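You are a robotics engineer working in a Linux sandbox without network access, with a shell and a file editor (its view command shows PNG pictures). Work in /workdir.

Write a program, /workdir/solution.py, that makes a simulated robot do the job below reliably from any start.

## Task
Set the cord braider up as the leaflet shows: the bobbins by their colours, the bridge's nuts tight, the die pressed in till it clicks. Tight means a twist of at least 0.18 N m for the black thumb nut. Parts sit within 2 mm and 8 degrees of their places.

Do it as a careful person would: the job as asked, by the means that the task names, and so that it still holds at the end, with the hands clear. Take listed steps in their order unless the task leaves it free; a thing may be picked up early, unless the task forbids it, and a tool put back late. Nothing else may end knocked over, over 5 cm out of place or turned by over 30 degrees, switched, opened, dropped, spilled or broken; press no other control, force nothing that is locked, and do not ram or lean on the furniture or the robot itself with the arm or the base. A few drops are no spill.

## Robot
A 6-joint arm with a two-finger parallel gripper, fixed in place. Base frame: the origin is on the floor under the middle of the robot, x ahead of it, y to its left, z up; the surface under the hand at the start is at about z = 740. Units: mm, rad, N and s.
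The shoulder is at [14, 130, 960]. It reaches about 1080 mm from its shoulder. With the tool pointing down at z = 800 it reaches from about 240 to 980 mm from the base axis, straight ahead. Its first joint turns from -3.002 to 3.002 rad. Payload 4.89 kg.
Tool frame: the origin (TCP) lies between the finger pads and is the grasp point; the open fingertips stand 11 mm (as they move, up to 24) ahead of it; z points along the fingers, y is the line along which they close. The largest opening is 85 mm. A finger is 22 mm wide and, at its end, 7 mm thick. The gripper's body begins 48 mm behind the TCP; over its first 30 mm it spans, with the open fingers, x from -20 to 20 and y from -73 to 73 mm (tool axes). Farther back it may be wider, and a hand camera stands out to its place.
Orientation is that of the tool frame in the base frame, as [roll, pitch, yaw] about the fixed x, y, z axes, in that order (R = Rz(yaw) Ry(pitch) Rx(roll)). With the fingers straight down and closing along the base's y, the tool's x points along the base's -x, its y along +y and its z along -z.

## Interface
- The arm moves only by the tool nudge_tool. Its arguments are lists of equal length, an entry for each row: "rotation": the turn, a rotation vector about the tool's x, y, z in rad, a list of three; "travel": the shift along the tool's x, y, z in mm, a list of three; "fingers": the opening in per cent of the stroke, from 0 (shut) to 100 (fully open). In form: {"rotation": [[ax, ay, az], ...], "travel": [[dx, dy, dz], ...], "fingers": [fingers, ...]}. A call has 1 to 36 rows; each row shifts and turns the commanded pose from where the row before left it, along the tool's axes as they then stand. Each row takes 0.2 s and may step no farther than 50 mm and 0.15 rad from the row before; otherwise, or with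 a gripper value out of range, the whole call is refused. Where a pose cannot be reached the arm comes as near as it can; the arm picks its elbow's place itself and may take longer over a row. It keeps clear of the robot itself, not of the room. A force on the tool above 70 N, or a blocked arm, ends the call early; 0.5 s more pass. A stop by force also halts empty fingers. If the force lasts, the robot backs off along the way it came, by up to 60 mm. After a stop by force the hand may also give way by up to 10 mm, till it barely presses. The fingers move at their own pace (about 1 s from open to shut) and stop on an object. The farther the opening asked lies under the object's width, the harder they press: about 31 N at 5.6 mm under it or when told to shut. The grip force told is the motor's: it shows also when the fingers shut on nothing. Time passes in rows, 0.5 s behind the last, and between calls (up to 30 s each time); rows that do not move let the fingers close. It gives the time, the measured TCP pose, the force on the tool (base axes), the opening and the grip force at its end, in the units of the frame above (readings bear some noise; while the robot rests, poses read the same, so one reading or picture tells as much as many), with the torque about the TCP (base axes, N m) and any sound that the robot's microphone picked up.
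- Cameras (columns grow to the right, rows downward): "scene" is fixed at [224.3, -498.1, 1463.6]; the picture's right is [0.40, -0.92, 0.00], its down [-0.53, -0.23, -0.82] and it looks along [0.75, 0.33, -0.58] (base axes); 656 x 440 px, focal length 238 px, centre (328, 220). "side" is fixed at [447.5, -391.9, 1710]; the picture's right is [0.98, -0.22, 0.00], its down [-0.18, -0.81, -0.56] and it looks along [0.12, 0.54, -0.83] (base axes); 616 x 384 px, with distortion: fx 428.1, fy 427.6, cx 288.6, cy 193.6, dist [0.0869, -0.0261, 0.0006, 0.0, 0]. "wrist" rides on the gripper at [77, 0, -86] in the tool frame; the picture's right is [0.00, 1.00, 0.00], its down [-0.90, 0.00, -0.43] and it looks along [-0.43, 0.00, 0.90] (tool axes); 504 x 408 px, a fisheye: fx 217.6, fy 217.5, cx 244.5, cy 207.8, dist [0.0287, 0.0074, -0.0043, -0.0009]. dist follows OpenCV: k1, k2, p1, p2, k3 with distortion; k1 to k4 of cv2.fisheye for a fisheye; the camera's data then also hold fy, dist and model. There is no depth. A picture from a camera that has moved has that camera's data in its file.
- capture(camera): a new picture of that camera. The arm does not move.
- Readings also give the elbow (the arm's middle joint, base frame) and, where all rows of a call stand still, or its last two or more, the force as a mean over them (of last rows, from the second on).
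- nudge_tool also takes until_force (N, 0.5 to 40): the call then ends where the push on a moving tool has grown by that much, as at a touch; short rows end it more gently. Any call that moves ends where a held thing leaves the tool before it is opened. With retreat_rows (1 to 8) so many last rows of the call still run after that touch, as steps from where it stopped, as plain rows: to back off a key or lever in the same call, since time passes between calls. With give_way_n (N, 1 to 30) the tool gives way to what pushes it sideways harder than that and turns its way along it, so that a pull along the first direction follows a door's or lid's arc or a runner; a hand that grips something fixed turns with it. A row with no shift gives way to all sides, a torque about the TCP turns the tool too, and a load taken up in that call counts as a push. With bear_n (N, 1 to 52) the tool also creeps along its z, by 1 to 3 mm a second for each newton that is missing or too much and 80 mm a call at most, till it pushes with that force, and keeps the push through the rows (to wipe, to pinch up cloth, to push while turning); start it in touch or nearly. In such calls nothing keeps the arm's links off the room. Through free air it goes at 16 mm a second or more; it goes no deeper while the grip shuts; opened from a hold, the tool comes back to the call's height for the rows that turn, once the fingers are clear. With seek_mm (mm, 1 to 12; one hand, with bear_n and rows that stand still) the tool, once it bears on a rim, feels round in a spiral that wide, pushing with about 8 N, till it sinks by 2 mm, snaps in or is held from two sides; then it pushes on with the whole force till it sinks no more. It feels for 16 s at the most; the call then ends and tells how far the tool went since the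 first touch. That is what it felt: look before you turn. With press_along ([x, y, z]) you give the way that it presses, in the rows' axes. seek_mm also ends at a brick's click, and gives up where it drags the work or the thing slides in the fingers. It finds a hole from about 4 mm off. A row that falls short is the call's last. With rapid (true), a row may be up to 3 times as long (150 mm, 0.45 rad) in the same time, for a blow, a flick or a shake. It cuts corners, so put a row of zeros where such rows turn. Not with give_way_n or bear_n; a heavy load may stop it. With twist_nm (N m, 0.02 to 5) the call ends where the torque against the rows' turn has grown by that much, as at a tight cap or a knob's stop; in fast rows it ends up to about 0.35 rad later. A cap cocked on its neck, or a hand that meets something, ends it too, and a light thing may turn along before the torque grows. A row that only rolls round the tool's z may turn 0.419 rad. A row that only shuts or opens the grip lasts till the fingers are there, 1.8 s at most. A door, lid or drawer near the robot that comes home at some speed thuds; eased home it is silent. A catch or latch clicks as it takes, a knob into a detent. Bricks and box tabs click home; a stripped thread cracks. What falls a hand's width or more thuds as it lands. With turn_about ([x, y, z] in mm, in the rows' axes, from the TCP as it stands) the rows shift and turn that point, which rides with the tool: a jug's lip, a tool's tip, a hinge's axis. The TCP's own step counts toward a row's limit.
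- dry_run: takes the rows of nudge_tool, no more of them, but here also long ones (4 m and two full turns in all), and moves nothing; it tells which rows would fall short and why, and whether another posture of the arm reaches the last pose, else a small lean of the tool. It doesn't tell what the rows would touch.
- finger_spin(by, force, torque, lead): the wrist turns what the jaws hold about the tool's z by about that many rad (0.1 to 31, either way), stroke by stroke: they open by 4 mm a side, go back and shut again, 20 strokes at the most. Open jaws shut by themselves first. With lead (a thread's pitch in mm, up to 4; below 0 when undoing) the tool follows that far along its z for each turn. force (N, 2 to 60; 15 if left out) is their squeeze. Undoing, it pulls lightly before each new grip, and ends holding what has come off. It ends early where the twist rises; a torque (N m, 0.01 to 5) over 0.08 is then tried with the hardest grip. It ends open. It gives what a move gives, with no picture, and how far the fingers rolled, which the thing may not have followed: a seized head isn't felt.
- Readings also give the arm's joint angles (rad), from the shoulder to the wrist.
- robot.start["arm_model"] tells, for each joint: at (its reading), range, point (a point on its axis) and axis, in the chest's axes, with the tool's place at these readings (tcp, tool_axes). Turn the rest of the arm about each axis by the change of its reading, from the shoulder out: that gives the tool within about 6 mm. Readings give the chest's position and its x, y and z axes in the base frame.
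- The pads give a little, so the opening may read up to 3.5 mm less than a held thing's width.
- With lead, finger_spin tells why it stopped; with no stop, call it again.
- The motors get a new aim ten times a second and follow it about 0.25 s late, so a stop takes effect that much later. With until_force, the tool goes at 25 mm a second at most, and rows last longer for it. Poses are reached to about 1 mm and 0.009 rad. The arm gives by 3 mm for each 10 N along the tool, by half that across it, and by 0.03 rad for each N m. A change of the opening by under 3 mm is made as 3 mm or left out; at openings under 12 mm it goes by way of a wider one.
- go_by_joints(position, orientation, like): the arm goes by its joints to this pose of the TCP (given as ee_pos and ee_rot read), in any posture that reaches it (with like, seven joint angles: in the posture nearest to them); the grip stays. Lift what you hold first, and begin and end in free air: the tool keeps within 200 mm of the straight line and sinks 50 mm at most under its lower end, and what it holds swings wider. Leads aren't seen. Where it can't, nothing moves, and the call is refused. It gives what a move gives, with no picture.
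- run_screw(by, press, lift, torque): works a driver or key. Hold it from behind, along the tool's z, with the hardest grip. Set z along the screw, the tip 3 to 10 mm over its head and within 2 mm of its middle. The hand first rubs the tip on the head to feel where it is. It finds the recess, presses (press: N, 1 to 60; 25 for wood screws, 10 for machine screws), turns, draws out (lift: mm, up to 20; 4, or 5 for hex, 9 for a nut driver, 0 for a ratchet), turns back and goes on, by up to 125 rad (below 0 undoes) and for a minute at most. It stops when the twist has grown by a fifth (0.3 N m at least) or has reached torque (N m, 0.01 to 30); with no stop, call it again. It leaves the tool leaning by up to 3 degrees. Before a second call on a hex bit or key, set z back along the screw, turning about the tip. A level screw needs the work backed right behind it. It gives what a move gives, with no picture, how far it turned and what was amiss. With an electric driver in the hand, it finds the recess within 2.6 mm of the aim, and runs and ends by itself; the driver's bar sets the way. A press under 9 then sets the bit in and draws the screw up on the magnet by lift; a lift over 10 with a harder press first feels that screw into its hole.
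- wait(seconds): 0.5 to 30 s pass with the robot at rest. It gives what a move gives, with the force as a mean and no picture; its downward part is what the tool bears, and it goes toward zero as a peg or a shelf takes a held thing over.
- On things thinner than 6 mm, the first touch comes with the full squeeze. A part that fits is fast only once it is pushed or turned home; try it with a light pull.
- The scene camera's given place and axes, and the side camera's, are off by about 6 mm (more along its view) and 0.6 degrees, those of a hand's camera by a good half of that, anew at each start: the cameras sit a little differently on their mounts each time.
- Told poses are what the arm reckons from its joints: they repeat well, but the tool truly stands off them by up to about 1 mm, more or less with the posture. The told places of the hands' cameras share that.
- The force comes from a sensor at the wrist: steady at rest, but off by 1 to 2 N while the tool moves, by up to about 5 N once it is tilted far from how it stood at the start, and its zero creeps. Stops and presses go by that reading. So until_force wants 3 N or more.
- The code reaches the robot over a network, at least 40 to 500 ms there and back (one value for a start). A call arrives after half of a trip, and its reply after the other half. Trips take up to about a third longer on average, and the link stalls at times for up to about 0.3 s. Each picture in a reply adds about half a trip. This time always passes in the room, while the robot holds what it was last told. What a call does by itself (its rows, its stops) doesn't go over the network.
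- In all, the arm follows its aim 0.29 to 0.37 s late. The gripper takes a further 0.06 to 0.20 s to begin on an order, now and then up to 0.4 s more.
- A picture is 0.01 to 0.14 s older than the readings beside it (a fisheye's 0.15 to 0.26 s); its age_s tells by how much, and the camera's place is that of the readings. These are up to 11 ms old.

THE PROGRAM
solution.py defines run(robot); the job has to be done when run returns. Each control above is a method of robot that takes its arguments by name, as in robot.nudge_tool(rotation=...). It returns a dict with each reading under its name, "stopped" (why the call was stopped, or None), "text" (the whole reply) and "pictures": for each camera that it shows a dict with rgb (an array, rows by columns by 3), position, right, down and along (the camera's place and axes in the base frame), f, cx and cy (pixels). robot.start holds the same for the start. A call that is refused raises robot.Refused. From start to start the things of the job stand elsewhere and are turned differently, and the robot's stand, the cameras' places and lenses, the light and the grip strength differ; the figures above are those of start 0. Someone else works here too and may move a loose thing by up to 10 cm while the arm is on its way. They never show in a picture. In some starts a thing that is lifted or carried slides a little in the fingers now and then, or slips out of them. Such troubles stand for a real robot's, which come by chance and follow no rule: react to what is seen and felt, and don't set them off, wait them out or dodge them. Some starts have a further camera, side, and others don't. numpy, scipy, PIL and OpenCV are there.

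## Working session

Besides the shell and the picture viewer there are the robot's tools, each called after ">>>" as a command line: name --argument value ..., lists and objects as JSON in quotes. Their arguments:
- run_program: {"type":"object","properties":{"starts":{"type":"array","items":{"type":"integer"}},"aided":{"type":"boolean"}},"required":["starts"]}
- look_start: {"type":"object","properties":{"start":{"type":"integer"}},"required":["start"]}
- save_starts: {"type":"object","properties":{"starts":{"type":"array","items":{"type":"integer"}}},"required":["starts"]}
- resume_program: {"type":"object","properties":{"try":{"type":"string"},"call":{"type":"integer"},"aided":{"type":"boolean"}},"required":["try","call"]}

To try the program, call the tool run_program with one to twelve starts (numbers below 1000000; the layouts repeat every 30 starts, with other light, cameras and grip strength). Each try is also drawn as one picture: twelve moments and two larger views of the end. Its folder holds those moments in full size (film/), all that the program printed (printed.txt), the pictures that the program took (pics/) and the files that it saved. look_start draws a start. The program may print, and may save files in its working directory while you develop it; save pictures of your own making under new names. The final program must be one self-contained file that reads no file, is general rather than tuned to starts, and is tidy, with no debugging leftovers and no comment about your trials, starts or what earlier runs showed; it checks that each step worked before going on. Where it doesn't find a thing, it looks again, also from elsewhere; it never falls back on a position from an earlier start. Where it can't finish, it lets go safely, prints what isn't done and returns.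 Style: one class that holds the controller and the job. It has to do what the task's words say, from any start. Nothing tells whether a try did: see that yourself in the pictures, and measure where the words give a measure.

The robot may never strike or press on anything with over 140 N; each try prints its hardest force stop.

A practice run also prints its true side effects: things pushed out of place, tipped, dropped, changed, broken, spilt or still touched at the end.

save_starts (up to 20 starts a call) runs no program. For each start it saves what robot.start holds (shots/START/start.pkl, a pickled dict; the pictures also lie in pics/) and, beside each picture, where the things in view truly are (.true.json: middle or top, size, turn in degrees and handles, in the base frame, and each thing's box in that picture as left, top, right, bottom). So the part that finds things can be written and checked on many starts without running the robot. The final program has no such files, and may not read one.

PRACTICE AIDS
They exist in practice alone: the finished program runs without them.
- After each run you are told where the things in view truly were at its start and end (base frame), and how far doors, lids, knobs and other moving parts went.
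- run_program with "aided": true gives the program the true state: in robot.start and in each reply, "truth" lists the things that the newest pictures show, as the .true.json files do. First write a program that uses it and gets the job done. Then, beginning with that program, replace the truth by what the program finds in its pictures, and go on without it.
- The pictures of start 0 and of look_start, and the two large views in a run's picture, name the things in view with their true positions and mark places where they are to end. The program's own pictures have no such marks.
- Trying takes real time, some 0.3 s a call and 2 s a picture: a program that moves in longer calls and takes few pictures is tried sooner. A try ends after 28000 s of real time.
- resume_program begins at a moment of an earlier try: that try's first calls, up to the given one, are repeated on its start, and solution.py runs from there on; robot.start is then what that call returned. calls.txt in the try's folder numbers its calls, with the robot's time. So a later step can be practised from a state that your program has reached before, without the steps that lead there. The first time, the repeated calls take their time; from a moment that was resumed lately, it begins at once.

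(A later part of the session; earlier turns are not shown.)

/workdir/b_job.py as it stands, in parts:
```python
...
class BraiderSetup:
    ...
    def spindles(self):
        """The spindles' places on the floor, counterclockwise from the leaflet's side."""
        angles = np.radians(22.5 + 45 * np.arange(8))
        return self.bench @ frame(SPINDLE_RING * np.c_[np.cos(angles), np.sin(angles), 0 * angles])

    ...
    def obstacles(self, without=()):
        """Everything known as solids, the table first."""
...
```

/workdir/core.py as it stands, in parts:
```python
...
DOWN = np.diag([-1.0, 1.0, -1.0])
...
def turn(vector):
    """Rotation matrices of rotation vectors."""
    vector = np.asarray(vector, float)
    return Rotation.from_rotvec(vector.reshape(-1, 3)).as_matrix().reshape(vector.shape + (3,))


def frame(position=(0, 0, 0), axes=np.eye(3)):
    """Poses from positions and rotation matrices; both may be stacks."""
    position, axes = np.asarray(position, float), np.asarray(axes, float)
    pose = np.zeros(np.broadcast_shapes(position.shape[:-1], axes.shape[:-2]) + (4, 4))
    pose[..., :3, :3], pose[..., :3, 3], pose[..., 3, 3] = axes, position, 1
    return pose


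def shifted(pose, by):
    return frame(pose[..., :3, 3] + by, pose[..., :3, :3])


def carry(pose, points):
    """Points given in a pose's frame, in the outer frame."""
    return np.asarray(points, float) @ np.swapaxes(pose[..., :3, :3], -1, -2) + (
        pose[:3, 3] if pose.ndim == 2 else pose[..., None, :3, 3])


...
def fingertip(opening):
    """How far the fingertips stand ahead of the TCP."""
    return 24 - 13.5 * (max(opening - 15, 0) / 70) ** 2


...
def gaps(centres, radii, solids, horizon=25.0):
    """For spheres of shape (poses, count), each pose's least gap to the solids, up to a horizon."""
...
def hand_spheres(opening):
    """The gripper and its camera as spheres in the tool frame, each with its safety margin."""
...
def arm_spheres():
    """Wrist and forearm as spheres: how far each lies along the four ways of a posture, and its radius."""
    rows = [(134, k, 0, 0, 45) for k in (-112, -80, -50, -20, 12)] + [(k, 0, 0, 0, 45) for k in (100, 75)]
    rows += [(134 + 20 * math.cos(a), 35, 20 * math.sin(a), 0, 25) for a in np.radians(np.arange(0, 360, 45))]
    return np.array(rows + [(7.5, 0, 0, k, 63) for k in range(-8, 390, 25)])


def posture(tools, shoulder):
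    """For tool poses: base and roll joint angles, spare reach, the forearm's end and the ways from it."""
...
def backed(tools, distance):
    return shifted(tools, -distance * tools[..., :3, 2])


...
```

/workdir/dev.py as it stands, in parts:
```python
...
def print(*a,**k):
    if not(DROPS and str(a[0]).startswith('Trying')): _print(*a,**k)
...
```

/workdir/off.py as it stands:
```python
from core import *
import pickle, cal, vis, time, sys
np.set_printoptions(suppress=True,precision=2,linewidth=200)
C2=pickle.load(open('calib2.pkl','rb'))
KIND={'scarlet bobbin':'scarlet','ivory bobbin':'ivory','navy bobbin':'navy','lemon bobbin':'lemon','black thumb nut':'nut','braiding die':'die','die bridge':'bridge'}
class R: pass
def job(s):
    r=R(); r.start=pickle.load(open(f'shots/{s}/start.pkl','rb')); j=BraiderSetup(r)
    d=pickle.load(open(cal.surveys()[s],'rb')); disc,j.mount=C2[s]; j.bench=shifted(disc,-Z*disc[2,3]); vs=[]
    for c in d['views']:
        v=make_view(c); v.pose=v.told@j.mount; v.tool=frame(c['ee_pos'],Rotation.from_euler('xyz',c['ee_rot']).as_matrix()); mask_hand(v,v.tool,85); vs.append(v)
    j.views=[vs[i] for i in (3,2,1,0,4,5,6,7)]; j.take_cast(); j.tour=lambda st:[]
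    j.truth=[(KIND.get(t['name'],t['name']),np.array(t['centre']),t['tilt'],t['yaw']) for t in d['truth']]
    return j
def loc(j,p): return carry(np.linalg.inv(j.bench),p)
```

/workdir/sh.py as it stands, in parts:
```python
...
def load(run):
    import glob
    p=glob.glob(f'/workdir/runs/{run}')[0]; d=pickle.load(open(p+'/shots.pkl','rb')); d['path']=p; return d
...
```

View /workdir/runs/038_start129/film.png

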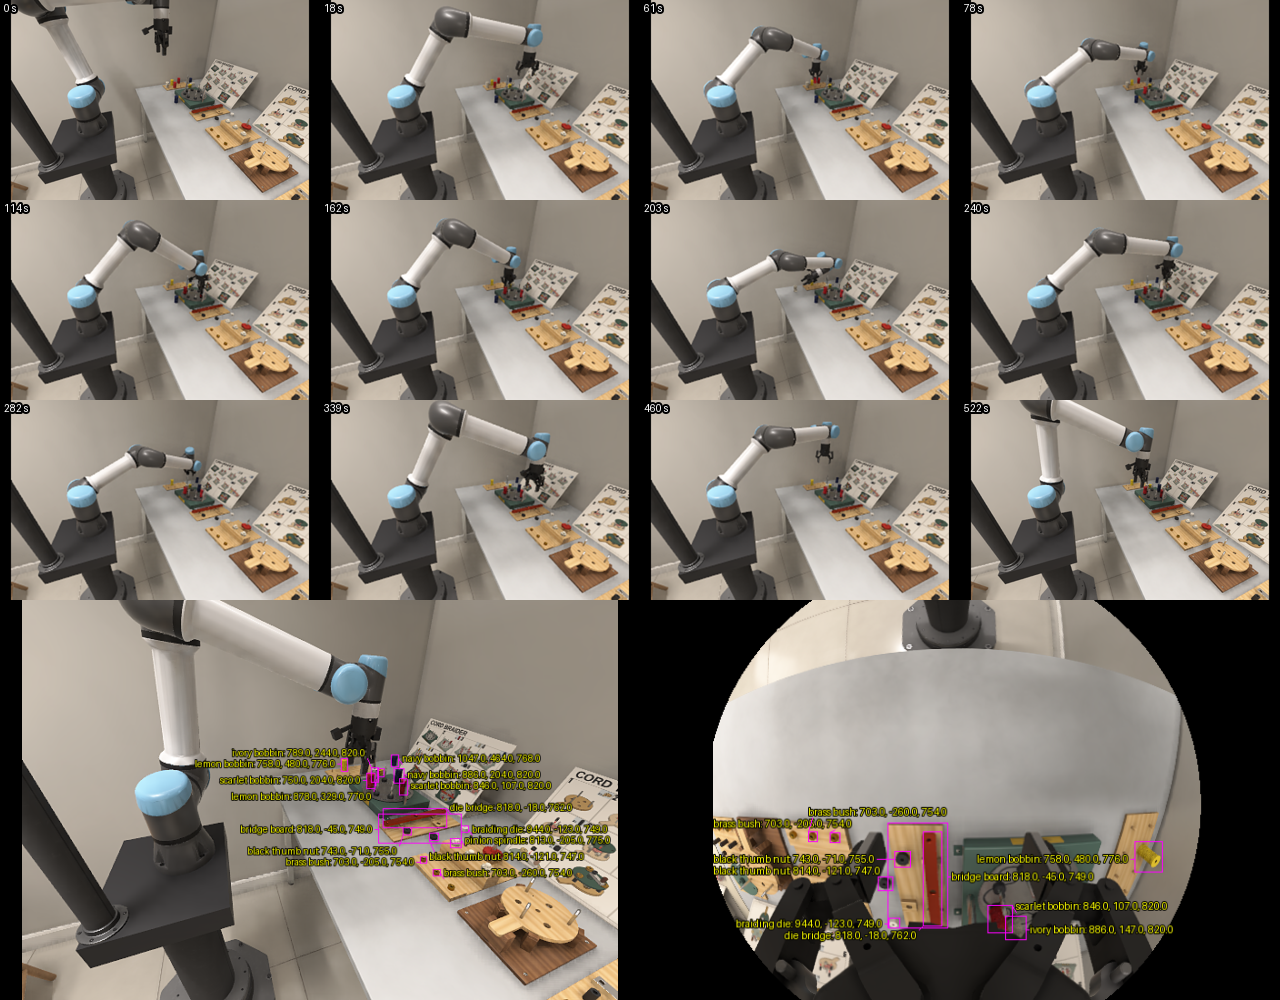

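```bash
cd /workdir; grep -h -B3 -A18 "not where it was" runs/018_start24/log.txt runs/020_start4/log.txt runs/028_start37/log.txt | grep -E "RAISED|sees|kind=" | cut -c1-170 | head -30
cat > t28.py <<'E'
from off import *
j=job(9); j.furniture,j.loose=pickle.load(open('v/stock9.pkl','rb'))
print(j.shoulder,j.bench[:3,3],[ (k,loc(j,p[:3,3]).round()) for k,p in j.furniture.items()])
j.loose=[p for p in j.loose if p.kind in('lemon','bridge','nut','die')]
j.seated=[Record(kind='ivory',pose=shifted(s,Z*820)) for s in j.spindles()]
pos=np.array([1047,464,768.]); part=Record(kind='navy',pose=frame(pos)); j.loose.append(part)
sol=j.obstacles([part])
# fingertip centre at the axis; spare and room by lean and heading
for lean in range(30,76,5):
    row=[]
    for hd in range(5,60,5):
        ax=turn(Z*math.radians(hd))@turn(-Y*math.radians(lean))@DOWN
        best=None
        for roll in (0,math.pi):
            t=backed(frame(pos+Z*14,ax@turn(Z*roll)),fingertip(30)); a=posture(t[None],j.shoulder)
            if abs(a.roll[0])<2.9:
                sp=hand_spheres(36); links=arm_spheres(); c=np.concatenate([carry(t[None],sp[:,:3]),a.end[:,None]+links[:,:4]@a.ways],1)
                g=gaps(c,np.r_[sp[:,3],links[:,4]],sol)[0]
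                if best is None or g>best[1]: best=(a.spare[0],g,roll)
        row.append('%4.0f/%3.0f%s'%(best[0],best[1],'*' if best[2] else ' ') if best else '    -    ')
    print(lean,' '.join(row))
E
OMP_NUM_THREADS=1 python t28.py
```

```text
[44 76s]   pick RAISED the scarlet part is not where it was (0.14, [-9.14 -2.15 -1.33])
      {kind=scarlet pose=[-35.3 246.  775.7]T0} 0.78 ERR[ 0.71 -0.12 -0.32] T0/0 
      {kind=ivory pose=[-242.   263.1  768. ]T0} 0.76 ERR[ 0.5  -0.17  0.  ] T0/0 
      {kind=ivory pose=[114.8 206.6 776.7]T0} 0.66 ERR[1.78 0.17 0.65] T0/0 
      {kind=navy pose=[ 74.1 280.3 775.6]T0} 0.82 ERR[ 0.91  0.48 -0.37] T0/0 
      {kind=navy pose=[-130.2   95.7  768. ]T0} 0.71 ERR[ 0.97 -0.54  0.  ] T0/0 
      {kind=lemon pose=[ 13.7 228.7 777.2]T0} 0.81 ERR[ 0.64 -0.76  1.24] T0/0 
[252 747s]   inspect RAISED the nut part is not where it was 
      {kind=nut pose=[ -98.6 -295.8  747. ]T0} 0.81 ERR[-1.48  0.89  0.  ] T0/0 
      {kind=die pose=[ 129.9 -315.   749. ]T0} 0.63 ERR[-2.27  0.88  0.  ] T0/0  cpu2
[279 801s]   inspect -> None {kind=nut pose=[ -98.6 -295.4  747. ]T0}ERR[-1.76  1.23  0.  ] T0/0  cpu1
[379 1022s]   inspect RAISED the nut part is not where it was 
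      {kind=die pose=[180.3  54.1 755.4]T117} 0.63 ERR[-227.59  297.57    6.44] T117/0 
      {kind=nut pose=[ 178.2 -415.9  752.6]T65} 0.65 ERR[ 333.21  -82.4  -152.4 ] T65/0  cpu4
[412 1083s]   inspect RAISED the nut part is not where it was 
      {kind=nut pose=[-273.1  362.7  755.9]T110} 0.57 ERR[-365.34  -19.7  -149.06] T110/180 
      {kind=die pose=[181.7  53.7 754. ]T119} 0.62 ERR[-226.35  298.24    4.97] T119/0  cpu4
[439 1132s]   inspect RAISED the nut part is not where it was 
      {kind=nut pose=[-286.1  364.9  754.7]T112} 0.55 ERR[-376.15  -27.39 -150.33] T112/180 
      {kind=die pose=[ 129.9 -315.   749.2]T0} 0.63 ERR[-2.32  0.8   0.18] T0/0  cpu3
[466 1179s]   inspect RAISED the nut part is not where it was 
      {kind=nut pose=[-272.6  362.5  756.6]T111} 0.54 ERR[-364.9   -19.49 -148.4 ] T111/180 
      {kind=die pose=[ 129.9 -314.9  749.3]T0} 0.62 ERR[-2.38  0.92  0.25] T0/0  cpu3
[493 1226s]   inspect RAISED the nut part is not where it was 
      {kind=die pose=[178.4  56.5 750.5]T50} 0.63 ERR[-230.62  297.88    1.53] T50/0 
      {kind=nut pose=[ 175.3 -414.4  754.7]T121} 0.67 ERR[ 330.03  -83.37 -150.25] T121/0  cpu6
[526 1288s]   inspect RAISED the nut part is not where it was 
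      {kind=die pose=[178.4  54.5 750.5]T48} 0.62 ERR[-229.17  296.5     1.49] T48/0 
      {kind=nut pose=[ 176.4 -414.3  752.7]T66} 0.66 ERR[ 330.74  -82.55 -152.32] T66/0  cpu5
[559 1351s]   inspect RAISED the nut part is not where it was 
[ 60.1   0.  960. ] [816.99 174.65   0.  ] [('bobbin_board', array([-27., 273., 744.])), ('bridge_board', array([  -0., -220.,  744.])), ('leaflet', array([247., -27., 872.]))]
30  -56/-11   -53/ -9   -50/ -5   -48/  0   -48/  7   -48/ 14   -49/ 15   -51/ 12   -54/ 11   -58/ 11   -63/ 12 
35  -43/-30   -39/-28   -36/-22   -34/-13   -33/ -4   -33/  2   -34/  5   -36/  1   -40/  0   -44/  4   -49/  7 
40  -32/-49   -27/-44   -24/-34   -21/-22   -20/-20   -20/-21   -21/-16   -24/-14   -27/-20   -32/-14   -38/ -5 
45  -23/-60   -18/-53   -14/-40   -11/-26   -10/-32   -10/-34   -11/-30   -14/-26   -18/-28   -23/-25   -29/-20 
50  -17/-64   -11/-57    -7/-41    -4/-38    -3/-44    -3/-43    -4/-44    -7/-34   -11/-39   -16/-33   -23/-28 
55  -13/-58    -7/-57    -3/-52     0/-60     2/-60     2/-54     0/-49    -3/-44    -7/-46   -13/-51   -20/-53 
60  -13/-53    -6/-62    -1/-63     2/-70     3/-62     3/-57     2/-49    -2/-59    -6/-62   -13/-61   -20/-71 
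65  -15/-52    -8/-65    -3/-61     0/-67     2/-68     2/-62    -0/-52    -4/-65    -9/-66   -16/-63   -23/-66 
70  -21/-58   -13/-66    -8/-66    -4/-66    -2/-67    -3/-66    -5/-65    -9/-67   -15/-65   -22/-62   -30/-69 
75  -28/-74   -21/-81   -15/-81   -11/-81    -9/-81   -10/-82   -12/-82   -17/-82   -24/-83   -32/-82   -41/-81 
```

```bash
cd /workdir; grep -h -E "finger|HEARD" runs/026_start39/log.txt | cut -c1-420; sed -n 1,60p dev.py | cut -c1-200
```

```text
[268 581s]      . finger 0  {'by': 31, 'lead': 1, 'torque': 0.25, 'force': 15} pos [818.1  54.7 925. ] F [-0.3 -0.3 -0.3] Tz 0.0 w 37.8 q6 2.714   {'fingers rolled': 16.057, 'strokes': 6}
[269 646s]      . finger 0  {'by': 31, 'lead': 1, 'torque': 0.25, 'force': 15} pos [818.   55.1 924.4] F [-0.1  0.1 -0.1] Tz 0.0 w 37.8 q6 2.709   {'fingers rolled': 15.708, 'strokes': 6}
[270 682s]      . finger 0  {'by': 31, 'lead': 1, 'torque': 0.25, 'force': 15} pos [817.6  54.8 924. ] F [-0.2  0.3 -0.1] Tz 0.0 w 37.8 q6 -0.251 the twist at the wrist rose to the torque asked for  {'fingers rolled': 3.159, 'strokes': 4}
[299 801s]      . finger 0  {'by': 31, 'lead': 1, 'torque': 0.25, 'force': 15} pos [817.8 295.1 926.4] F [ 0.  -0.1 -0.1] Tz -0.01 w 38.2 q6 2.625   {'fingers rolled': 15.533, 'strokes': 6}
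[300 865s]      . finger 0  {'by': 31, 'lead': 1, 'torque': 0.25, 'force': 15} pos [818.7 295.5 924.4] F [-0.2  0.  -0.4] Tz 0.01 w 37.8 q6 2.62   {'fingers rolled': 15.708, 'strokes': 6}
[301 902s]      . finger 0  {'by': 31, 'lead': 1, 'torque': 0.25, 'force': 15} pos [817.9 295.  923.8] F [-0.6  0.   0. ] Tz 0.0 w 37.8 q6 0.869 the twist at the wrist rose to the torque asked for  {'fingers rolled': 5.288, 'strokes': 4}
[326 951s]      . nudge_ 1 0.0 {'until_force': 5} pos [818.  174.  923.5] F [ 2.9  1.9 -7.1] Tz -0.01 w 21.4 q6 1.272 stopped in row 1: the force on the tool changed by as much as was asked; the commanded pose now lies on the row's line, as far along as the tool got HEARD snap 


# ======== development logging only
import pickle, time as _time, traceback
np.set_printoptions(suppress=True, precision=2, linewidth=220)
_KIND={'scarlet bobbin':'scarlet','ivory bobbin':'ivory','navy bobbin':'navy','lemon bobbin':'lemon','black thumb nut':'nut','braiding die':'die','die bridge':'bridge'}
class _Spy:
    def __init__(self, robot):
        self._r=robot; self.start=robot.start; self.Refused=robot.Refused; self.n=0; self.t=0; self.truth=robot.start.get('truth'); self.f=open('log.txt','w')
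    def log(self,*a):
        print(f'[{self.n} {self.t:.0f}s]',*a,file=self.f,flush=True)
    def __getattr__(self,name):
        fn=getattr(self._r,name)
        def call(**k):
            self.n+=1
            if self.n>CAP: raise KeyError('cap')
            try: r=fn(**k)
            except self.Refused as e:
                self.log('   REFUSED',name,e); raise
            self.t=r.get('time_s',self.t)
            if r.get('truth'): self.truth=r['truth']
            o={a:b for a,b in k.items() if a not in('rotation','travel','fingers')}
            if name not in('capture','wait') or r.get('heard'):
                self.log('     .',name[:6],len(k.get('travel',[])),k.get('fingers',[''])[0] if 'fingers' in k else '',o or '','pos',np.array(r['ee_pos']),'F',np.array(r['contact_force']),'Tz',r['ft_to
            return r
        return call
def _short(j,x):
    if isinstance(x,np.ndarray) and x.shape==(4,4):
        return f'{carry(np.linalg.inv(j.bench),x[:3,3]).round(1) if j.bench is not None else x[:3,3]}T{tilt_of(x):.0f}'
    if isinstance(x,Record):
        return '{'+' '.join(f'{a}={_short(j,b)}' for a,b in vars(x).items() if a in('kind','pose','tool','width','tilt','lift','seats'))+'}'
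    if isinstance(x,(tuple,list)): return '('+', '.join(_short(j,y) for y in x[:8])+')'
    if isinstance(x,float): return f'{x:.2f}'
    if isinstance(x,np.ndarray): return str(x.round(2)) if x.size<10 else f'arr{x.shape}'
    return str(x)
DROPS=0 #dict(scarlet=1,ivory=1,navy=1,lemon=1,bridge=2,nut=3,die=2)
SEED=0
CAP=750
class Dev(BraiderSetup):
    def follow(self,path,**o):
        if not hasattr(self,'rng'): self.rng=np.random.default_rng(int(abs(self.tool[:3,3].sum()*10))+SEED); self.dropped={}
        if DROPS and self.held and not o and len(path)>6 and self.stack[-1:]==['hover'] and self.dropped.get(self.held.kind,0)<DROPS.get(self.held.kind,0) and self.rng.random()<(.6 if self.held.kind i
            kind=self.held.kind; self.dropped[kind]=self.dropped.get(kind,0)+1; k=int(self.rng.integers(1,len(path))); path=path[:k+3][:36]
            poses=np.concatenate([self.aim[None],path]); st=np.linalg.inv(poses[:-1])@poses[1:]; k=min(k,len(path)-1)
            self.robot.log('   INJECT drop',kind,'row',k,'of',len(path),_short(self,path[k]))
            self.note(self.robot.nudge_tool(rotation=Rotation.from_matrix(st[:,:3,:3]).as_rotvec().tolist(),travel=st[:,:3,3].tolist(),fingers=[0.]*k+[(self.held.width+11)/.86]*(len(path)-k)))
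            self.opening=self.held.width+11; self.held=None; self.aim=self.tool; raise RuntimeError('injected '+kind)
        return super().follow(path,**o)
    def fit(self,kind,seat):
        try: return self._fit(kind,seat)
        except RuntimeError as e:
            if not DROPS: raise
            self.robot.log('   GAVEUP',kind); print('GAVEUP',kind); self.dump()
            if kind=='bridge': raise
            self.recover(); self.loose=[p for p in self.loose if p.kind!=kind or self.missing(kind)<0]; self.seated.append(Record(kind=kind,pose=seat,seat=seat,match=1))
    def sees(self,part):
        kind,pose=part.kind,part.pose; r=super().sees(part); v=self.unhidden([self.last],pose[:3,3],[part]); q=pose if r is None else r
        self.robot.log('     sees',kind,r is not None,f'{support(v,kind,q):.2f}',q[:3,3]-pose[:3,3],self.tr(kind,q)); return r
    def review(self):
        if DROPS: return
```

>>> run_program --starts '[130,131,132,133,134,135,136,137,138,139,140,141]' --aided false

```text
start 130: the program ran to its end; ended at 976 s after 341 calls; force stops 0; side effects: none; picture: runs/039_start130/film.png
truly, at the start (base frame, mm): scarlet bobbin middle [662.0, 346.0, 776.0], turned 21.0 degrees; ivory bobbin middle [483.0, 357.0, 768.0], turned 40.0 degrees; navy bobbin middle [814.0, 462.0, 772.0], turned 44.0 degrees; lemon bobbin middle [755.0, 276.0, 768.0], turned -99.0 degrees; ivory bobbin middle [835.0, 281.0, 768.0], turned 132.0 degrees; scarlet bobbin middle [763.0, 419.0, 776.0], turned -88.0 degrees; lemon bobbin middle [711.0, 402.0, 776.0], turned -69.0 degrees; navy bobbin middle [556.0, 366.0, 768.0], turned 136.0 degrees; die bridge middle [663.0, -75.0, 762.0], turned 3.0 degrees; black thumb nut middle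 [520.0, -147.0, 751.0], turned -77.0 degrees; black thumb nut middle [616.0, -145.0, 755.0], turned 31.0 degrees; braiding die middle [845.0, -181.0, 749.0], turned 143.0 degrees
truly, at the end (base frame, mm): scarlet bobbin middle [650.0, 154.0, 820.0], turned 16.0 degrees; ivory bobbin middle [786.0, 97.0, 820.0], turned 40.0 degrees; navy bobbin middle [690.0, 57.0, 820.0], turned -15.0 degrees; lemon bobbin middle [746.0, 194.0, 820.0], turned -91.0 degrees; ivory bobbin middle [690.0, 193.0, 820.0], turned 133.0 degrees; scarlet bobbin middle [746.0, 57.0, 820.0], turned -93.0 degrees; lemon bobbin middle [649.0, 97.0, 820.0], turned -81.0 degrees; navy bobbin middle [786.0, 153.0, 820.0], turned 136.0 degrees; die bridge middle [719.0, 126.0, 894.0], turned 90.0 degrees; black thumb nut middle [718.0, 245.0, 905.0], turned -111.0 degrees; black thumb nut middle [718.0, 5.0, 905.0], turned 4.0 degrees; braiding die middle [719.0, 126.0, 900.0], turned 143.0 degrees; bobbin board middle [731.0, 386.0, 751.0], turned -88.0 degrees; braider leaflet middle [988.0, 126.0, 873.0], turned -91.0 degrees; bridge board middle [664.0, -102.0, 749.0], turned -87.0 degrees
The braider is set up.

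start 131: the program ran to its end; ended at 861 s after 307 calls; force stops 0; side effects: none; picture: runs/039_start131/film.png
truly, at the start (base frame, mm): scarlet bobbin middle [274.0, 712.0, 776.0], turned 122.0 degrees; ivory bobbin middle [144.0, 563.0, 768.0], turned 84.0 degrees; navy bobbin middle [380.0, 933.0, 768.0], turned -51.0 degrees; lemon bobbin middle [345.0, 809.0, 776.0], turned -163.0 degrees; ivory bobbin middle [435.0, 771.0, 770.0], turned -155.0 degrees; scarlet bobbin middle [279.0, 860.0, 768.0], turned 47.0 degrees; lemon bobbin middle [226.0, 819.0, 768.0], turned -29.0 degrees; navy bobbin middle [189.0, 614.0, 768.0], turned -144.0 degrees; die bridge middle [636.0, 457.0, 762.0], turned 46.0 degrees; black thumb nut middle [418.0, 319.0, 747.0], turned 54.0 degrees; black thumb nut middle [641.0, 357.0, 755.0], turned 65.0 degrees; braiding die middle [716.0, 458.0, 760.0], turned -44.0 degrees
truly, at the end (base frame, mm): scarlet bobbin middle [421.0, 568.0, 820.0], turned 122.0 degrees; ivory bobbin middle [422.0, 624.0, 820.0], turned 99.0 degrees; navy bobbin middle [518.0, 664.0, 820.0], turned -19.0 degrees; lemon bobbin middle [462.0, 664.0, 820.0], turned -157.0 degrees; ivory bobbin middle [558.0, 624.0, 820.0], turned -166.0 degrees; scarlet bobbin middle [558.0, 568.0, 820.0], turned -148.0 degrees; lemon bobbin middle [462.0, 528.0, 820.0], turned -78.0 degrees; navy bobbin middle [519.0, 528.0, 820.0], turned -174.0 degrees; die bridge middle [489.0, 596.0, 894.0], turned 135.0 degrees; black thumb nut middle [405.0, 681.0, 905.0], turned 19.0 degrees; black thumb nut middle [575.0, 511.0, 905.0], turned 34.0 degrees; braiding die middle [489.0, 596.0, 900.0], turned -44.0 degrees; bobbin board middle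 [318.0, 768.0, 751.0], turned -45.0 degrees; braider leaflet middle [652.0, 815.0, 873.0], turned -46.0 degrees; bridge board middle [655.0, 437.0, 749.0], turned -44.0 degrees
The braider is set up.

start 132: the program ran to its end; ended at 1150 s after 439 calls; force stops 0; side effects: none; picture: runs/039_start132/film.png
truly, at the start (base frame, mm): scarlet bobbin middle [237.0, 691.0, 776.0], turned -140.0 degrees; ivory bobbin middle [85.0, 593.0, 768.0], turned 180.0 degrees; navy bobbin middle [262.0, 843.0, 776.0], turned 96.0 degrees; lemon bobbin middle [319.0, 718.0, 771.0], turned -136.0 degrees; ivory bobbin middle [404.0, 798.0, 755.0], turned 71.0 degrees; scarlet bobbin middle [191.0, 836.0, 755.0], turned 48.0 degrees; lemon bobbin middle [108.0, 770.0, 768.0], turned 88.0 degrees; navy bobbin middle [186.0, 436.0, 768.0], turned 28.0 degrees; die bridge middle [556.0, 460.0, 762.0], turned 45.0 degrees; black thumb nut middle [448.0, 315.0, 747.0], turned -76.0 degrees; black thumb nut middle [549.0, 355.0, 755.0], turned -105.0 degrees; braiding die middle [671.0, 451.0, 750.0], turned 74.0 degrees
truly, at the end (base frame, mm): scarlet bobbin middle [351.0, 568.0, 820.0], turned -139.0 degrees; ivory bobbin middle [351.0, 624.0, 820.0], turned -175.0 degrees; navy bobbin middle [448.0, 664.0, 820.0], turned 87.0 degrees; lemon bobbin middle [391.0, 528.0, 820.0], turned -9.0 degrees; ivory bobbin middle [488.0, 624.0, 820.0], turned -5.0 degrees; scarlet bobbin middle [488.0, 568.0, 820.0], turned 25.0 degrees; lemon bobbin middle [391.0, 665.0, 820.0], turned 124.0 degrees; navy bobbin middle [447.0, 527.0, 820.0], turned 16.0 degrees; die bridge middle [420.0, 597.0, 894.0], turned 135.0 degrees; black thumb nut middle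 [334.0, 681.0, 905.0], turned -91.0 degrees; black thumb nut middle [504.0, 511.0, 905.0], turned -142.0 degrees; braiding die middle [420.0, 597.0, 900.0], turned 96.0 degrees; bobbin board middle [248.0, 764.0, 751.0], turned -45.0 degrees; braider leaflet middle [594.0, 796.0, 873.0], turned -42.0 degrees; bridge board middle [575.0, 441.0, 749.0], turned -45.0 degrees
Trying again: the bridge part is not in the fingers
The braider is set up.

start 133: the program ran to its end; ended at 1057 s after 357 calls; force stops 0; side effects: none; picture: runs/039_start133/film.png
truly, at the start (base frame, mm): scarlet bobbin middle [683.0, 433.0, 776.0], turned -90.0 degrees; ivory bobbin middle [634.0, 506.0, 776.0], turned 55.0 degrees; navy bobbin middle [896.0, 491.0, 768.0], turned -58.0 degrees; lemon bobbin middle [736.0, 382.0, 771.0], turned 108.0 degrees; ivory bobbin middle [841.0, 374.0, 768.0], turned 103.0 degrees; scarlet bobbin middle [695.0, 549.0, 768.0], turned 48.0 degrees; lemon bobbin middle [704.0, 495.0, 776.0], turned 0.0 degrees; navy bobbin middle [563.0, 324.0, 768.0], turned 100.0 degrees; die bridge middle [653.0, -8.0, 762.0], turned 7.0 degrees; black thumb nut middle [486.0, 70.0, 747.0], turned -50.0 degrees; black thumb nut middle [621.0, -96.0, 751.0], turned -70.0 degrees; braiding die middle [812.0, -42.0, 749.0], turned 87.0 degrees
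truly, at the end (base frame, mm): scarlet bobbin middle [649.0, 253.0, 820.0], turned -85.0 degrees; ivory bobbin middle [786.0, 197.0, 820.0], turned 55.0 degrees; navy bobbin middle [690.0, 156.0, 820.0], turned -87.0 degrees; lemon bobbin middle [649.0, 197.0, 820.0], turned -145.0 degrees; ivory bobbin middle [690.0, 293.0, 820.0], turned 108.0 degrees; scarlet bobbin middle [746.0, 156.0, 820.0], turned -92.0 degrees; lemon bobbin middle [747.0, 293.0, 820.0], turned -11.0 degrees; navy bobbin middle [786.0, 253.0, 820.0], turned 75.0 degrees; die bridge middle [717.0, 225.0, 894.0], turned 90.0 degrees; black thumb nut middle [718.0, 105.0, 905.0], turned -86.0 degrees; black thumb nut middle [718.0, 345.0, 905.0], turned -84.0 degrees; braiding die middle [717.0, 225.0, 900.0], turned 83.0 degrees; bobbin board middle [715.0, 465.0, 751.0], turned -90.0 degrees; braider leaflet middle [985.0, 227.0, 873.0], turned -92.0 degrees; bridge board middle [656.0, -34.0, 749.0], turned -83.0 degrees
The braider is set up.

start 134: the program ran to its end; ended at 900 s after 307 calls; force stops 0; side effects: none; picture: runs/039_start134/film.png
truly, at the start (base frame, mm): scarlet bobbin middle [718.0, -318.0, 776.0], turned -135.0 degrees; ivory bobbin middle [576.0, -195.0, 768.0], turned -175.0 degrees; navy bobbin middle [849.0, -405.0, 776.0], turned 19.0 degrees; lemon bobbin middle [715.0, -392.0, 768.0], turned -39.0 degrees; ivory bobbin middle [790.0, -478.0, 768.0], turned 28.0 degrees; scarlet bobbin middle [804.0, -243.0, 768.0], turned -44.0 degrees; lemon bobbin middle [689.0, -159.0, 768.0], turned -148.0 degrees; navy bobbin middle [458.0, -309.0, 768.0], turned -161.0 degrees; die bridge middle [460.0, -626.0, 762.0], turned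 -45.0 degrees; black thumb nut middle [333.0, -561.0, 755.0], turned 149.0 degrees; black thumb nut middle [295.0, -632.0, 747.0], turned -134.0 degrees; braiding die middle [426.0, -735.0, 749.0], turned -85.0 degrees
truly, at the end (base frame, mm): scarlet bobbin middle [568.0, -421.0, 820.0], turned -135.0 degrees; ivory bobbin middle [624.0, -558.0, 820.0], turned -180.0 degrees; navy bobbin middle [665.0, -518.0, 820.0], turned 15.0 degrees; lemon bobbin middle [664.0, -462.0, 820.0], turned 98.0 degrees; ivory bobbin middle [625.0, -422.0, 820.0], turned 33.0 degrees; scarlet bobbin middle [568.0, -558.0, 820.0], turned 171.0 degrees; lemon bobbin middle [528.0, -461.0, 820.0], turned -148.0 degrees; navy bobbin middle [528.0, -518.0, 820.0], turned 154.0 degrees; die bridge middle [596.0, -489.0, 894.0], turned -135.0 degrees; black thumb nut middle [511.0, -575.0, 905.0], turned 110.0 degrees; black thumb nut middle [681.0, -405.0, 905.0], turned -161.0 degrees; braiding die middle [596.0, -489.0, 900.0], turned -89.0 degrees; bobbin board middle [764.0, -319.0, 751.0], turned -135.0 degrees; braider leaflet middle [804.0, -662.0, 873.0], turned -135.0 degrees; bridge board middle [441.0, -646.0, 749.0], turned -135.0 degrees
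The braider is set up.

start 135: the program ran to its end; ended at 889 s after 305 calls; force stops 0; side effects: none; picture: runs/039_start135/film.png
truly, at the start (base frame, mm): scarlet bobbin middle [212.0, 754.0, 776.0], turned -45.0 degrees; ivory bobbin middle [115.0, 633.0, 768.0], turned 72.0 degrees; navy bobbin middle [213.0, 921.0, 755.0], turned 45.0 degrees; lemon bobbin middle [286.0, 825.0, 776.0], turned 53.0 degrees; ivory bobbin middle [271.0, 947.0, 768.0], turned -52.0 degrees; scarlet bobbin middle [213.0, 845.0, 776.0], turned -45.0 degrees; lemon bobbin middle [158.0, 888.0, 768.0], turned -26.0 degrees; navy bobbin middle [245.0, 514.0, 768.0], turned 16.0 degrees; die bridge middle [522.0, 476.0, 762.0], turned 27.0 degrees; black thumb nut middle [478.0, 400.0, 755.0], turned 51.0 degrees; black thumb nut middle [544.0, 427.0, 755.0], turned 24.0 degrees; braiding die middle [598.0, 452.0, 760.0], turned -63.0 degrees; brass bush middle [571.0, 281.0, 754.0], turned -45.0 degrees
truly, at the end (base frame, mm): scarlet bobbin middle [315.0, 603.0, 820.0], turned -50.0 degrees; ivory bobbin middle [316.0, 660.0, 820.0], turned 117.0 degrees; navy bobbin middle [412.0, 563.0, 820.0], turned 145.0 degrees; lemon bobbin middle [356.0, 700.0, 820.0], turned 38.0 degrees; ivory bobbin middle [452.0, 660.0, 820.0], turned -61.0 degrees; scarlet bobbin middle [453.0, 603.0, 820.0], turned -80.0 degrees; lemon bobbin middle [355.0, 563.0, 820.0], turned -71.0 degrees; navy bobbin middle [412.0, 700.0, 820.0], turned 11.0 degrees; die bridge middle [385.0, 631.0, 894.0], turned -45.0 degrees; black thumb nut middle [469.0, 547.0, 905.0], turned 23.0 degrees; black thumb nut middle [299.0, 716.0, 905.0], turned -16.0 degrees; braiding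 die middle [385.0, 631.0, 900.0], turned -62.0 degrees; braider leaflet middle [577.0, 783.0, 873.0], turned -46.0 degrees; bobbin board middle [212.0, 799.0, 751.0], turned -45.0 degrees; bridge board middle [535.0, 452.0, 749.0], turned -63.0 degrees
The braider is set up.

start 136: the program ran to its end; ended at 1128 s after 393 calls; force stops 0; side effects: none; picture: runs/039_start136/film.png
truly, at the start (base frame, mm): scarlet bobbin middle [623.0, 105.0, 768.0], turned -65.0 degrees; ivory bobbin middle [646.0, 339.0, 776.0], turned 2.0 degrees; navy bobbin middle [866.0, 361.0, 776.0], turned -92.0 degrees; lemon bobbin middle [832.0, 244.0, 755.0], turned 178.0 degrees; ivory bobbin middle [901.0, 167.0, 768.0], turned 55.0 degrees; scarlet bobbin middle [795.0, 388.0, 776.0], turned -12.0 degrees; lemon bobbin middle [772.0, 290.0, 776.0], turned 16.0 degrees; navy bobbin middle [527.0, 128.0, 768.0], turned 92.0 degrees; die bridge middle [676.0, -114.0, 762.0], turned 7.0 degrees; black thumb nut middle [632.0, -247.0, 747.0], turned -147.0 degrees; black thumb nut middle [638.0, -169.0, 755.0], turned 63.0 degrees; braiding die middle [784.0, -186.0, 749.0], turned -100.0 degrees; bridge board middle [679.0, -141.0, 749.0], turned -83.0 degrees
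truly, at the end (base frame, mm): scarlet bobbin middle [700.0, 103.0, 820.0], turned -65.0 degrees; ivory bobbin middle [836.0, 47.0, 820.0], turned 7.0 degrees; navy bobbin middle [836.0, 103.0, 820.0], turned -117.0 degrees; lemon bobbin middle [700.0, 47.0, 820.0], turned -25.0 degrees; ivory bobbin middle [740.0, 143.0, 820.0], turned 65.0 degrees; scarlet bobbin middle [796.0, 7.0, 820.0], turned -22.0 degrees; lemon bobbin middle [797.0, 143.0, 820.0], turned -9.0 degrees; navy bobbin middle [740.0, 7.0, 820.0], turned 86.0 degrees; die bridge middle [768.0, 75.0, 894.0], turned 90.0 degrees; black thumb nut middle [768.0, 195.0, 905.0], turned -178.0 degrees; black thumb nut middle [768.0, -45.0, 905.0], turned 25.0 degrees; braiding die middle [768.0, 75.0, 900.0], turned -107.0 degrees; braider leaflet middle [1035.0, 92.0, 873.0], turned -90.0 degrees; bobbin board middle [767.0, 332.0, 751.0], turned -92.0 degrees; bridge board middle [679.0, -141.0, 749.0], turned -83.0 degrees
Trying again: the nut part is not where it was
The braider is set up.

start 137: the program ran to its end; ended at 1055 s after 371 calls; force stops 0; side effects: none; picture: runs/039_start137/film.png
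truly, at the start (base frame, mm): scarlet bobbin middle [301.0, 783.0, 776.0], turned -143.0 degrees; ivory bobbin middle [194.0, 783.0, 776.0], turned 63.0 degrees; navy bobbin middle [354.0, 906.0, 776.0], turned 153.0 degrees; lemon bobbin middle [367.0, 760.0, 768.0], turned 4.0 degrees; ivory bobbin middle [397.0, 836.0, 776.0], turned 39.0 degrees; scarlet bobbin middle [256.0, 896.0, 755.0], turned -128.0 degrees; lemon bobbin middle [207.0, 859.0, 768.0], turned -150.0 degrees; navy bobbin middle [205.0, 717.0, 776.0], turned 74.0 degrees; die bridge middle [591.0, 495.0, 762.0], turned 45.0 degrees; black thumb nut middle [446.0, 441.0, 747.0], turned 3.0 degrees; black thumb nut middle [619.0, 404.0, 751.0], turned -37.0 degrees; braiding die middle [708.0, 469.0, 749.0], turned 116.0 degrees
truly, at the end (base frame, mm): scarlet bobbin middle [386.0, 603.0, 820.0], turned -143.0 degrees; ivory bobbin middle [523.0, 660.0, 820.0], turned 63.0 degrees; navy bobbin middle [483.0, 700.0, 820.0], turned 143.0 degrees; lemon bobbin middle [426.0, 700.0, 820.0], turned -2.0 degrees; ivory bobbin middle [386.0, 660.0, 820.0], turned 34.0 degrees; scarlet bobbin middle [523.0, 603.0, 820.0], turned 111.0 degrees; lemon bobbin middle [426.0, 563.0, 820.0], turned 165.0 degrees; navy bobbin middle [483.0, 563.0, 820.0], turned 64.0 degrees; die bridge middle [454.0, 632.0, 894.0], turned -45.0 degrees; black thumb nut middle [540.0, 547.0, 905.0], turned -31.0 degrees; black thumb nut middle [370.0, 716.0, 905.0], turned -76.0 degrees; braiding die middle [454.0, 632.0, 900.0], turned 121.0 degrees; bobbin board middle [283.0, 799.0, 751.0], turned -45.0 degrees; braider leaflet middle [635.0, 813.0, 873.0], turned -44.0 degrees; bridge board middle [610.0, 476.0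, 749.0], turned -45.0 degrees
The braider is set up.

start 138: the program ran to its end; ended at 994 s after 384 calls; force stops 0; side effects: none; picture: runs/039_start138/film.png
truly, at the start (base frame, mm): scarlet bobbin middle [275.0, 682.0, 771.0], turned 5.0 degrees; ivory bobbin middle [104.0, 672.0, 755.0], turned 138.0 degrees; navy bobbin middle [340.0, 974.0, 768.0], turned -30.0 degrees; lemon bobbin middle [340.0, 729.0, 768.0], turned -118.0 degrees; ivory bobbin middle [344.0, 836.0, 776.0], turned -94.0 degrees; scarlet bobbin middle [248.0, 810.0, 776.0], turned -45.0 degrees; lemon bobbin middle [202.0, 764.0, 776.0], turned -45.0 degrees; navy bobbin middle [274.0, 470.0, 768.0], turned 77.0 degrees; die bridge middle [551.0, 463.0, 762.0], turned 52.0 degrees; black thumb nut middle [419.0, 313.0, 747.0], turned 3.0 degrees; black thumb nut middle [591.0, 432.0, 755.0], turned 161.0 degrees; braiding die middle [707.0, 496.0, 751.0], turned 53.0 degrees; bridge board middle [572.0, 446.0, 749.0], turned -38.0 degrees
truly, at the end (base frame, mm): scarlet bobbin middle [487.0, 568.0, 820.0], turned -17.0 degrees; ivory bobbin middle [487.0, 624.0, 820.0], turned 175.0 degrees; navy bobbin middle [448.0, 528.0, 820.0], turned -100.0 degrees; lemon bobbin middle [391.0, 665.0, 820.0], turned 127.0 degrees; ivory bobbin middle [351.0, 625.0, 820.0], turned -99.0 degrees; scarlet bobbin middle [351.0, 568.0, 820.0], turned -40.0 degrees; lemon bobbin middle [391.0, 527.0, 820.0], turned -30.0 degrees; navy bobbin middle [448.0, 664.0, 820.0], turned 72.0 degrees; die bridge middle [419.0, 596.0, 894.0], turned 135.0 degrees; black thumb nut middle [334.0, 681.0, 905.0], turned -26.0 degrees; black thumb nut middle [504.0, 511.0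, 905.0], turned 126.0 degrees; braiding die middle [419.0, 596.0, 900.0], turned -19.0 degrees; bobbin board middle [248.0, 764.0, 751.0], turned -45.0 degrees; braider leaflet middle [611.0, 783.0, 873.0], turned -44.0 degrees; bridge board middle [572.0, 446.0, 749.0], turned -38.0 degrees
The braider is set up.

start 139: the program ran to its end; ended at 1409 s after 509 calls; force stops 0; side effects: none; picture: runs/039_start139/film.png
truly, at the start (base frame, mm): scarlet bobbin middle [816.0, 250.0, 755.0], turned 3.0 degrees; ivory bobbin middle [741.0, 382.0, 776.0], turned -175.0 degrees; navy bobbin middle [1013.0, 370.0, 768.0], turned -57.0 degrees; lemon bobbin middle [960.0, 249.0, 755.0], turned -43.0 degrees; ivory bobbin middle [980.0, 312.0, 755.0], turned -92.0 degrees; scarlet bobbin middle [846.0, 369.0, 776.0], turned -92.0 degrees; lemon bobbin middle [796.0, 419.0, 766.0], turned 171.0 degrees; navy bobbin middle [751.0, 228.0, 770.0], turned 164.0 degrees; die bridge middle [818.0, -118.0, 762.0], turned 0.0 degrees; black thumb nut middle [597.0, -172.0, 747.0], turned 141.0 degrees; black thumb nut middle [818.0, -241.0, 747.0], turned 5.0 degrees; braiding die middle [902.0, -228.0, 749.0], turned -127.0 degrees; brass bush middle [703.0, -305.0, 754.0], turned -90.0 degrees; pinion spindle middle [813.0, -305.0, 775.0], turned -90.0 degrees; bridge board middle [818.0, -145.0, 749.0], turned -90.0 degrees
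truly, at the end (base frame, mm): scarlet bobbin middle [846.0, 7.0, 820.0], turned 151.0 degrees; ivory bobbin middle [790.0, 143.0, 820.0], turned 180.0 degrees; navy bobbin middle [886.0, 103.0, 820.0], turned -12.0 degrees; lemon bobbin middle [846.0, 144.0, 820.0], turned 62.0 degrees; ivory bobbin middle [887.0, 47.0, 820.0], turned -55.0 degrees; scarlet bobbin middle [750.0, 104.0, 820.0], turned -96.0 degrees; lemon bobbin middle [750.0, 47.0, 820.0], turned -25.0 degrees; navy bobbin middle [790.0, 7.0, 820.0], turned -160.0 degrees; die bridge middle [819.0, 75.0, 894.0], turned 90.0 degrees; black thumb nut middle [818.0, 195.0, 905.0], turned 108.0 degrees; black thumb nut middle [818.0, -45.0, 905.0], turned -28.0 degrees; braiding die middle [819.0, 75.0, 900.0], turned -121.0 degrees; braider leaflet middle [1082.0, 58.0, 873.0], turned -92.0 degrees; bobbin board middle [812.0, 338.0, 751.0], turned -92.0 degrees; bridge board middle [818.0, -145.0, 749.0], turned -90.0 degrees
Trying again: the ivory part is not in the fingers
The braider is set up.

start 140: the program ran to its end; ended at 859 s after 305 calls; force stops 0; side effects: none; picture: runs/039_start140/film.png
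truly, at the start (base frame, mm): scarlet bobbin middle [674.0, 466.0, 776.0], turned 8.0 degrees; ivory bobbin middle [479.0, 460.0, 768.0], turned -167.0 degrees; navy bobbin middle [831.0, 564.0, 776.0], turned 12.0 degrees; lemon bobbin middle [743.0, 463.0, 776.0], turned 153.0 degrees; ivory bobbin middle [829.0, 432.0, 771.0], turned 72.0 degrees; scarlet bobbin middle [739.0, 597.0, 768.0], turned 57.0 degrees; lemon bobbin middle [635.0, 615.0, 768.0], turned 86.0 degrees; navy bobbin middle [539.0, 347.0, 768.0], turned 19.0 degrees; die bridge middle [722.0, 89.0, 762.0], turned 0.0 degrees; black thumb nut middle [474.0, 29.0, 747.0], turned 66.0 degrees; black thumb nut middle [739.0, -13.0, 747.0], turned -170.0 degrees; braiding die middle [778.0, 33.0, 760.0], turned -90.0 degrees; brass bush middle [603.0, -105.0, 754.0], turned -90.0 degrees; pinion spindle middle [713.0, -105.0, 775.0], turned -90.0 degrees; brass bush middle [603.0, -160.0, 754.0], turned -90.0 degrees; pinion spindle middle [713.0, -160.0, 775.0], turned -90.0 degrees
truly, at the end (base frame, mm): scarlet bobbin middle [649.0, 304.0, 820.0], turned 8.0 degrees; ivory bobbin middle [689.0, 344.0, 820.0], turned -142.0 degrees; navy bobbin middle [689.0, 207.0, 820.0], turned -34.0 degrees; lemon bobbin middle [746.0, 344.0, 820.0], turned 138.0 degrees; ivory bobbin middle [787.0, 247.0, 820.0], turned 79.0 degrees; scarlet bobbin middle [746.0, 207.0, 820.0], turned 57.0 degrees; lemon bobbin middle [649.0, 247.0, 820.0], turned 46.0 degrees; navy bobbin middle [786.0, 304.0, 820.0], turned -6.0 degrees; die bridge middle [718.0, 276.0, 894.0], turned 90.0 degrees; black thumb nut middle [718.0, 395.0, 905.0], turned 35.0 degrees; black thumb nut middle [718.0, 155.0, 905.0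], turned 141.0 degrees; braiding die middle [718.0, 276.0, 900.0], turned -90.0 degrees; bobbin board middle [715.0, 515.0, 751.0], turned -90.0 degrees; braider leaflet middle [989.0, 283.0, 873.0], turned -91.0 degrees; bridge board middle [722.0, 62.0, 749.0], turned -90.0 degrees
The braider is set up.

start 141: the program ran to its end; ended at 911 s after 312 calls; force stops 0; side effects: none; picture: runs/039_start141/film.png
truly, at the start (base frame, mm): scarlet bobbin middle [730.0, 286.0, 768.0], turned -51.0 degrees; ivory bobbin middle [621.0, 420.0, 776.0], turned -60.0 degrees; navy bobbin middle [922.0, 369.0, 768.0], turned -81.0 degrees; lemon bobbin middle [746.0, 358.0, 776.0], turned 2.0 degrees; ivory bobbin middle [792.0, 281.0, 770.0], turned 134.0 degrees; scarlet bobbin middle [701.0, 452.0, 768.0], turned -18.0 degrees; lemon bobbin middle [683.0, 397.0, 776.0], turned -90.0 degrees; navy bobbin middle [598.0, 322.0, 776.0], turned -86.0 degrees; die bridge middle [718.0, -68.0, 762.0], turned 0.0 degrees; black thumb nut middle [500.0, -86.0, 747.0], turned -149.0 degrees; black thumb nut middle [673.0, -132.0, 755.0], turned 32.0 degrees; braiding die middle [862.0, -159.0, 749.0], turned 36.0 degrees
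truly, at the end (base frame, mm): scarlet bobbin middle [650.0, 154.0, 820.0], turned -56.0 degrees; ivory bobbin middle [689.0, 193.0, 820.0], turned -51.0 degrees; navy bobbin middle [690.0, 56.0, 820.0], turned -86.0 degrees; lemon bobbin middle [746.0, 193.0, 820.0], turned -13.0 degrees; ivory bobbin middle [786.0, 97.0, 820.0], turned 137.0 degrees; scarlet bobbin middle [746.0, 56.0, 820.0], turned -155.0 degrees; lemon bobbin middle [650.0, 97.0, 820.0], turned -116.0 degrees; navy bobbin middle [786.0, 153.0, 820.0], turned -76.0 degrees; die bridge middle [717.0, 125.0, 894.0], turned 90.0 degrees; black thumb nut middle [718.0, 245.0, 905.0], turned -172.0 degrees; black thumb nut middle [718.0, 5.0, 905.0], turned -6.0 degrees; braiding die middle [717.0, 125.0, 900.0], turned 37.0 degrees; bobbin board middle [715.0, 365.0, 751.0], turned -90.0 degrees; braider leaflet middle [984.0, 99.0, 873.0], turned -91.0 degrees; bridge board middle [718.0, -95.0, 749.0], turned -90.0 degrees
The braider is set up.
```

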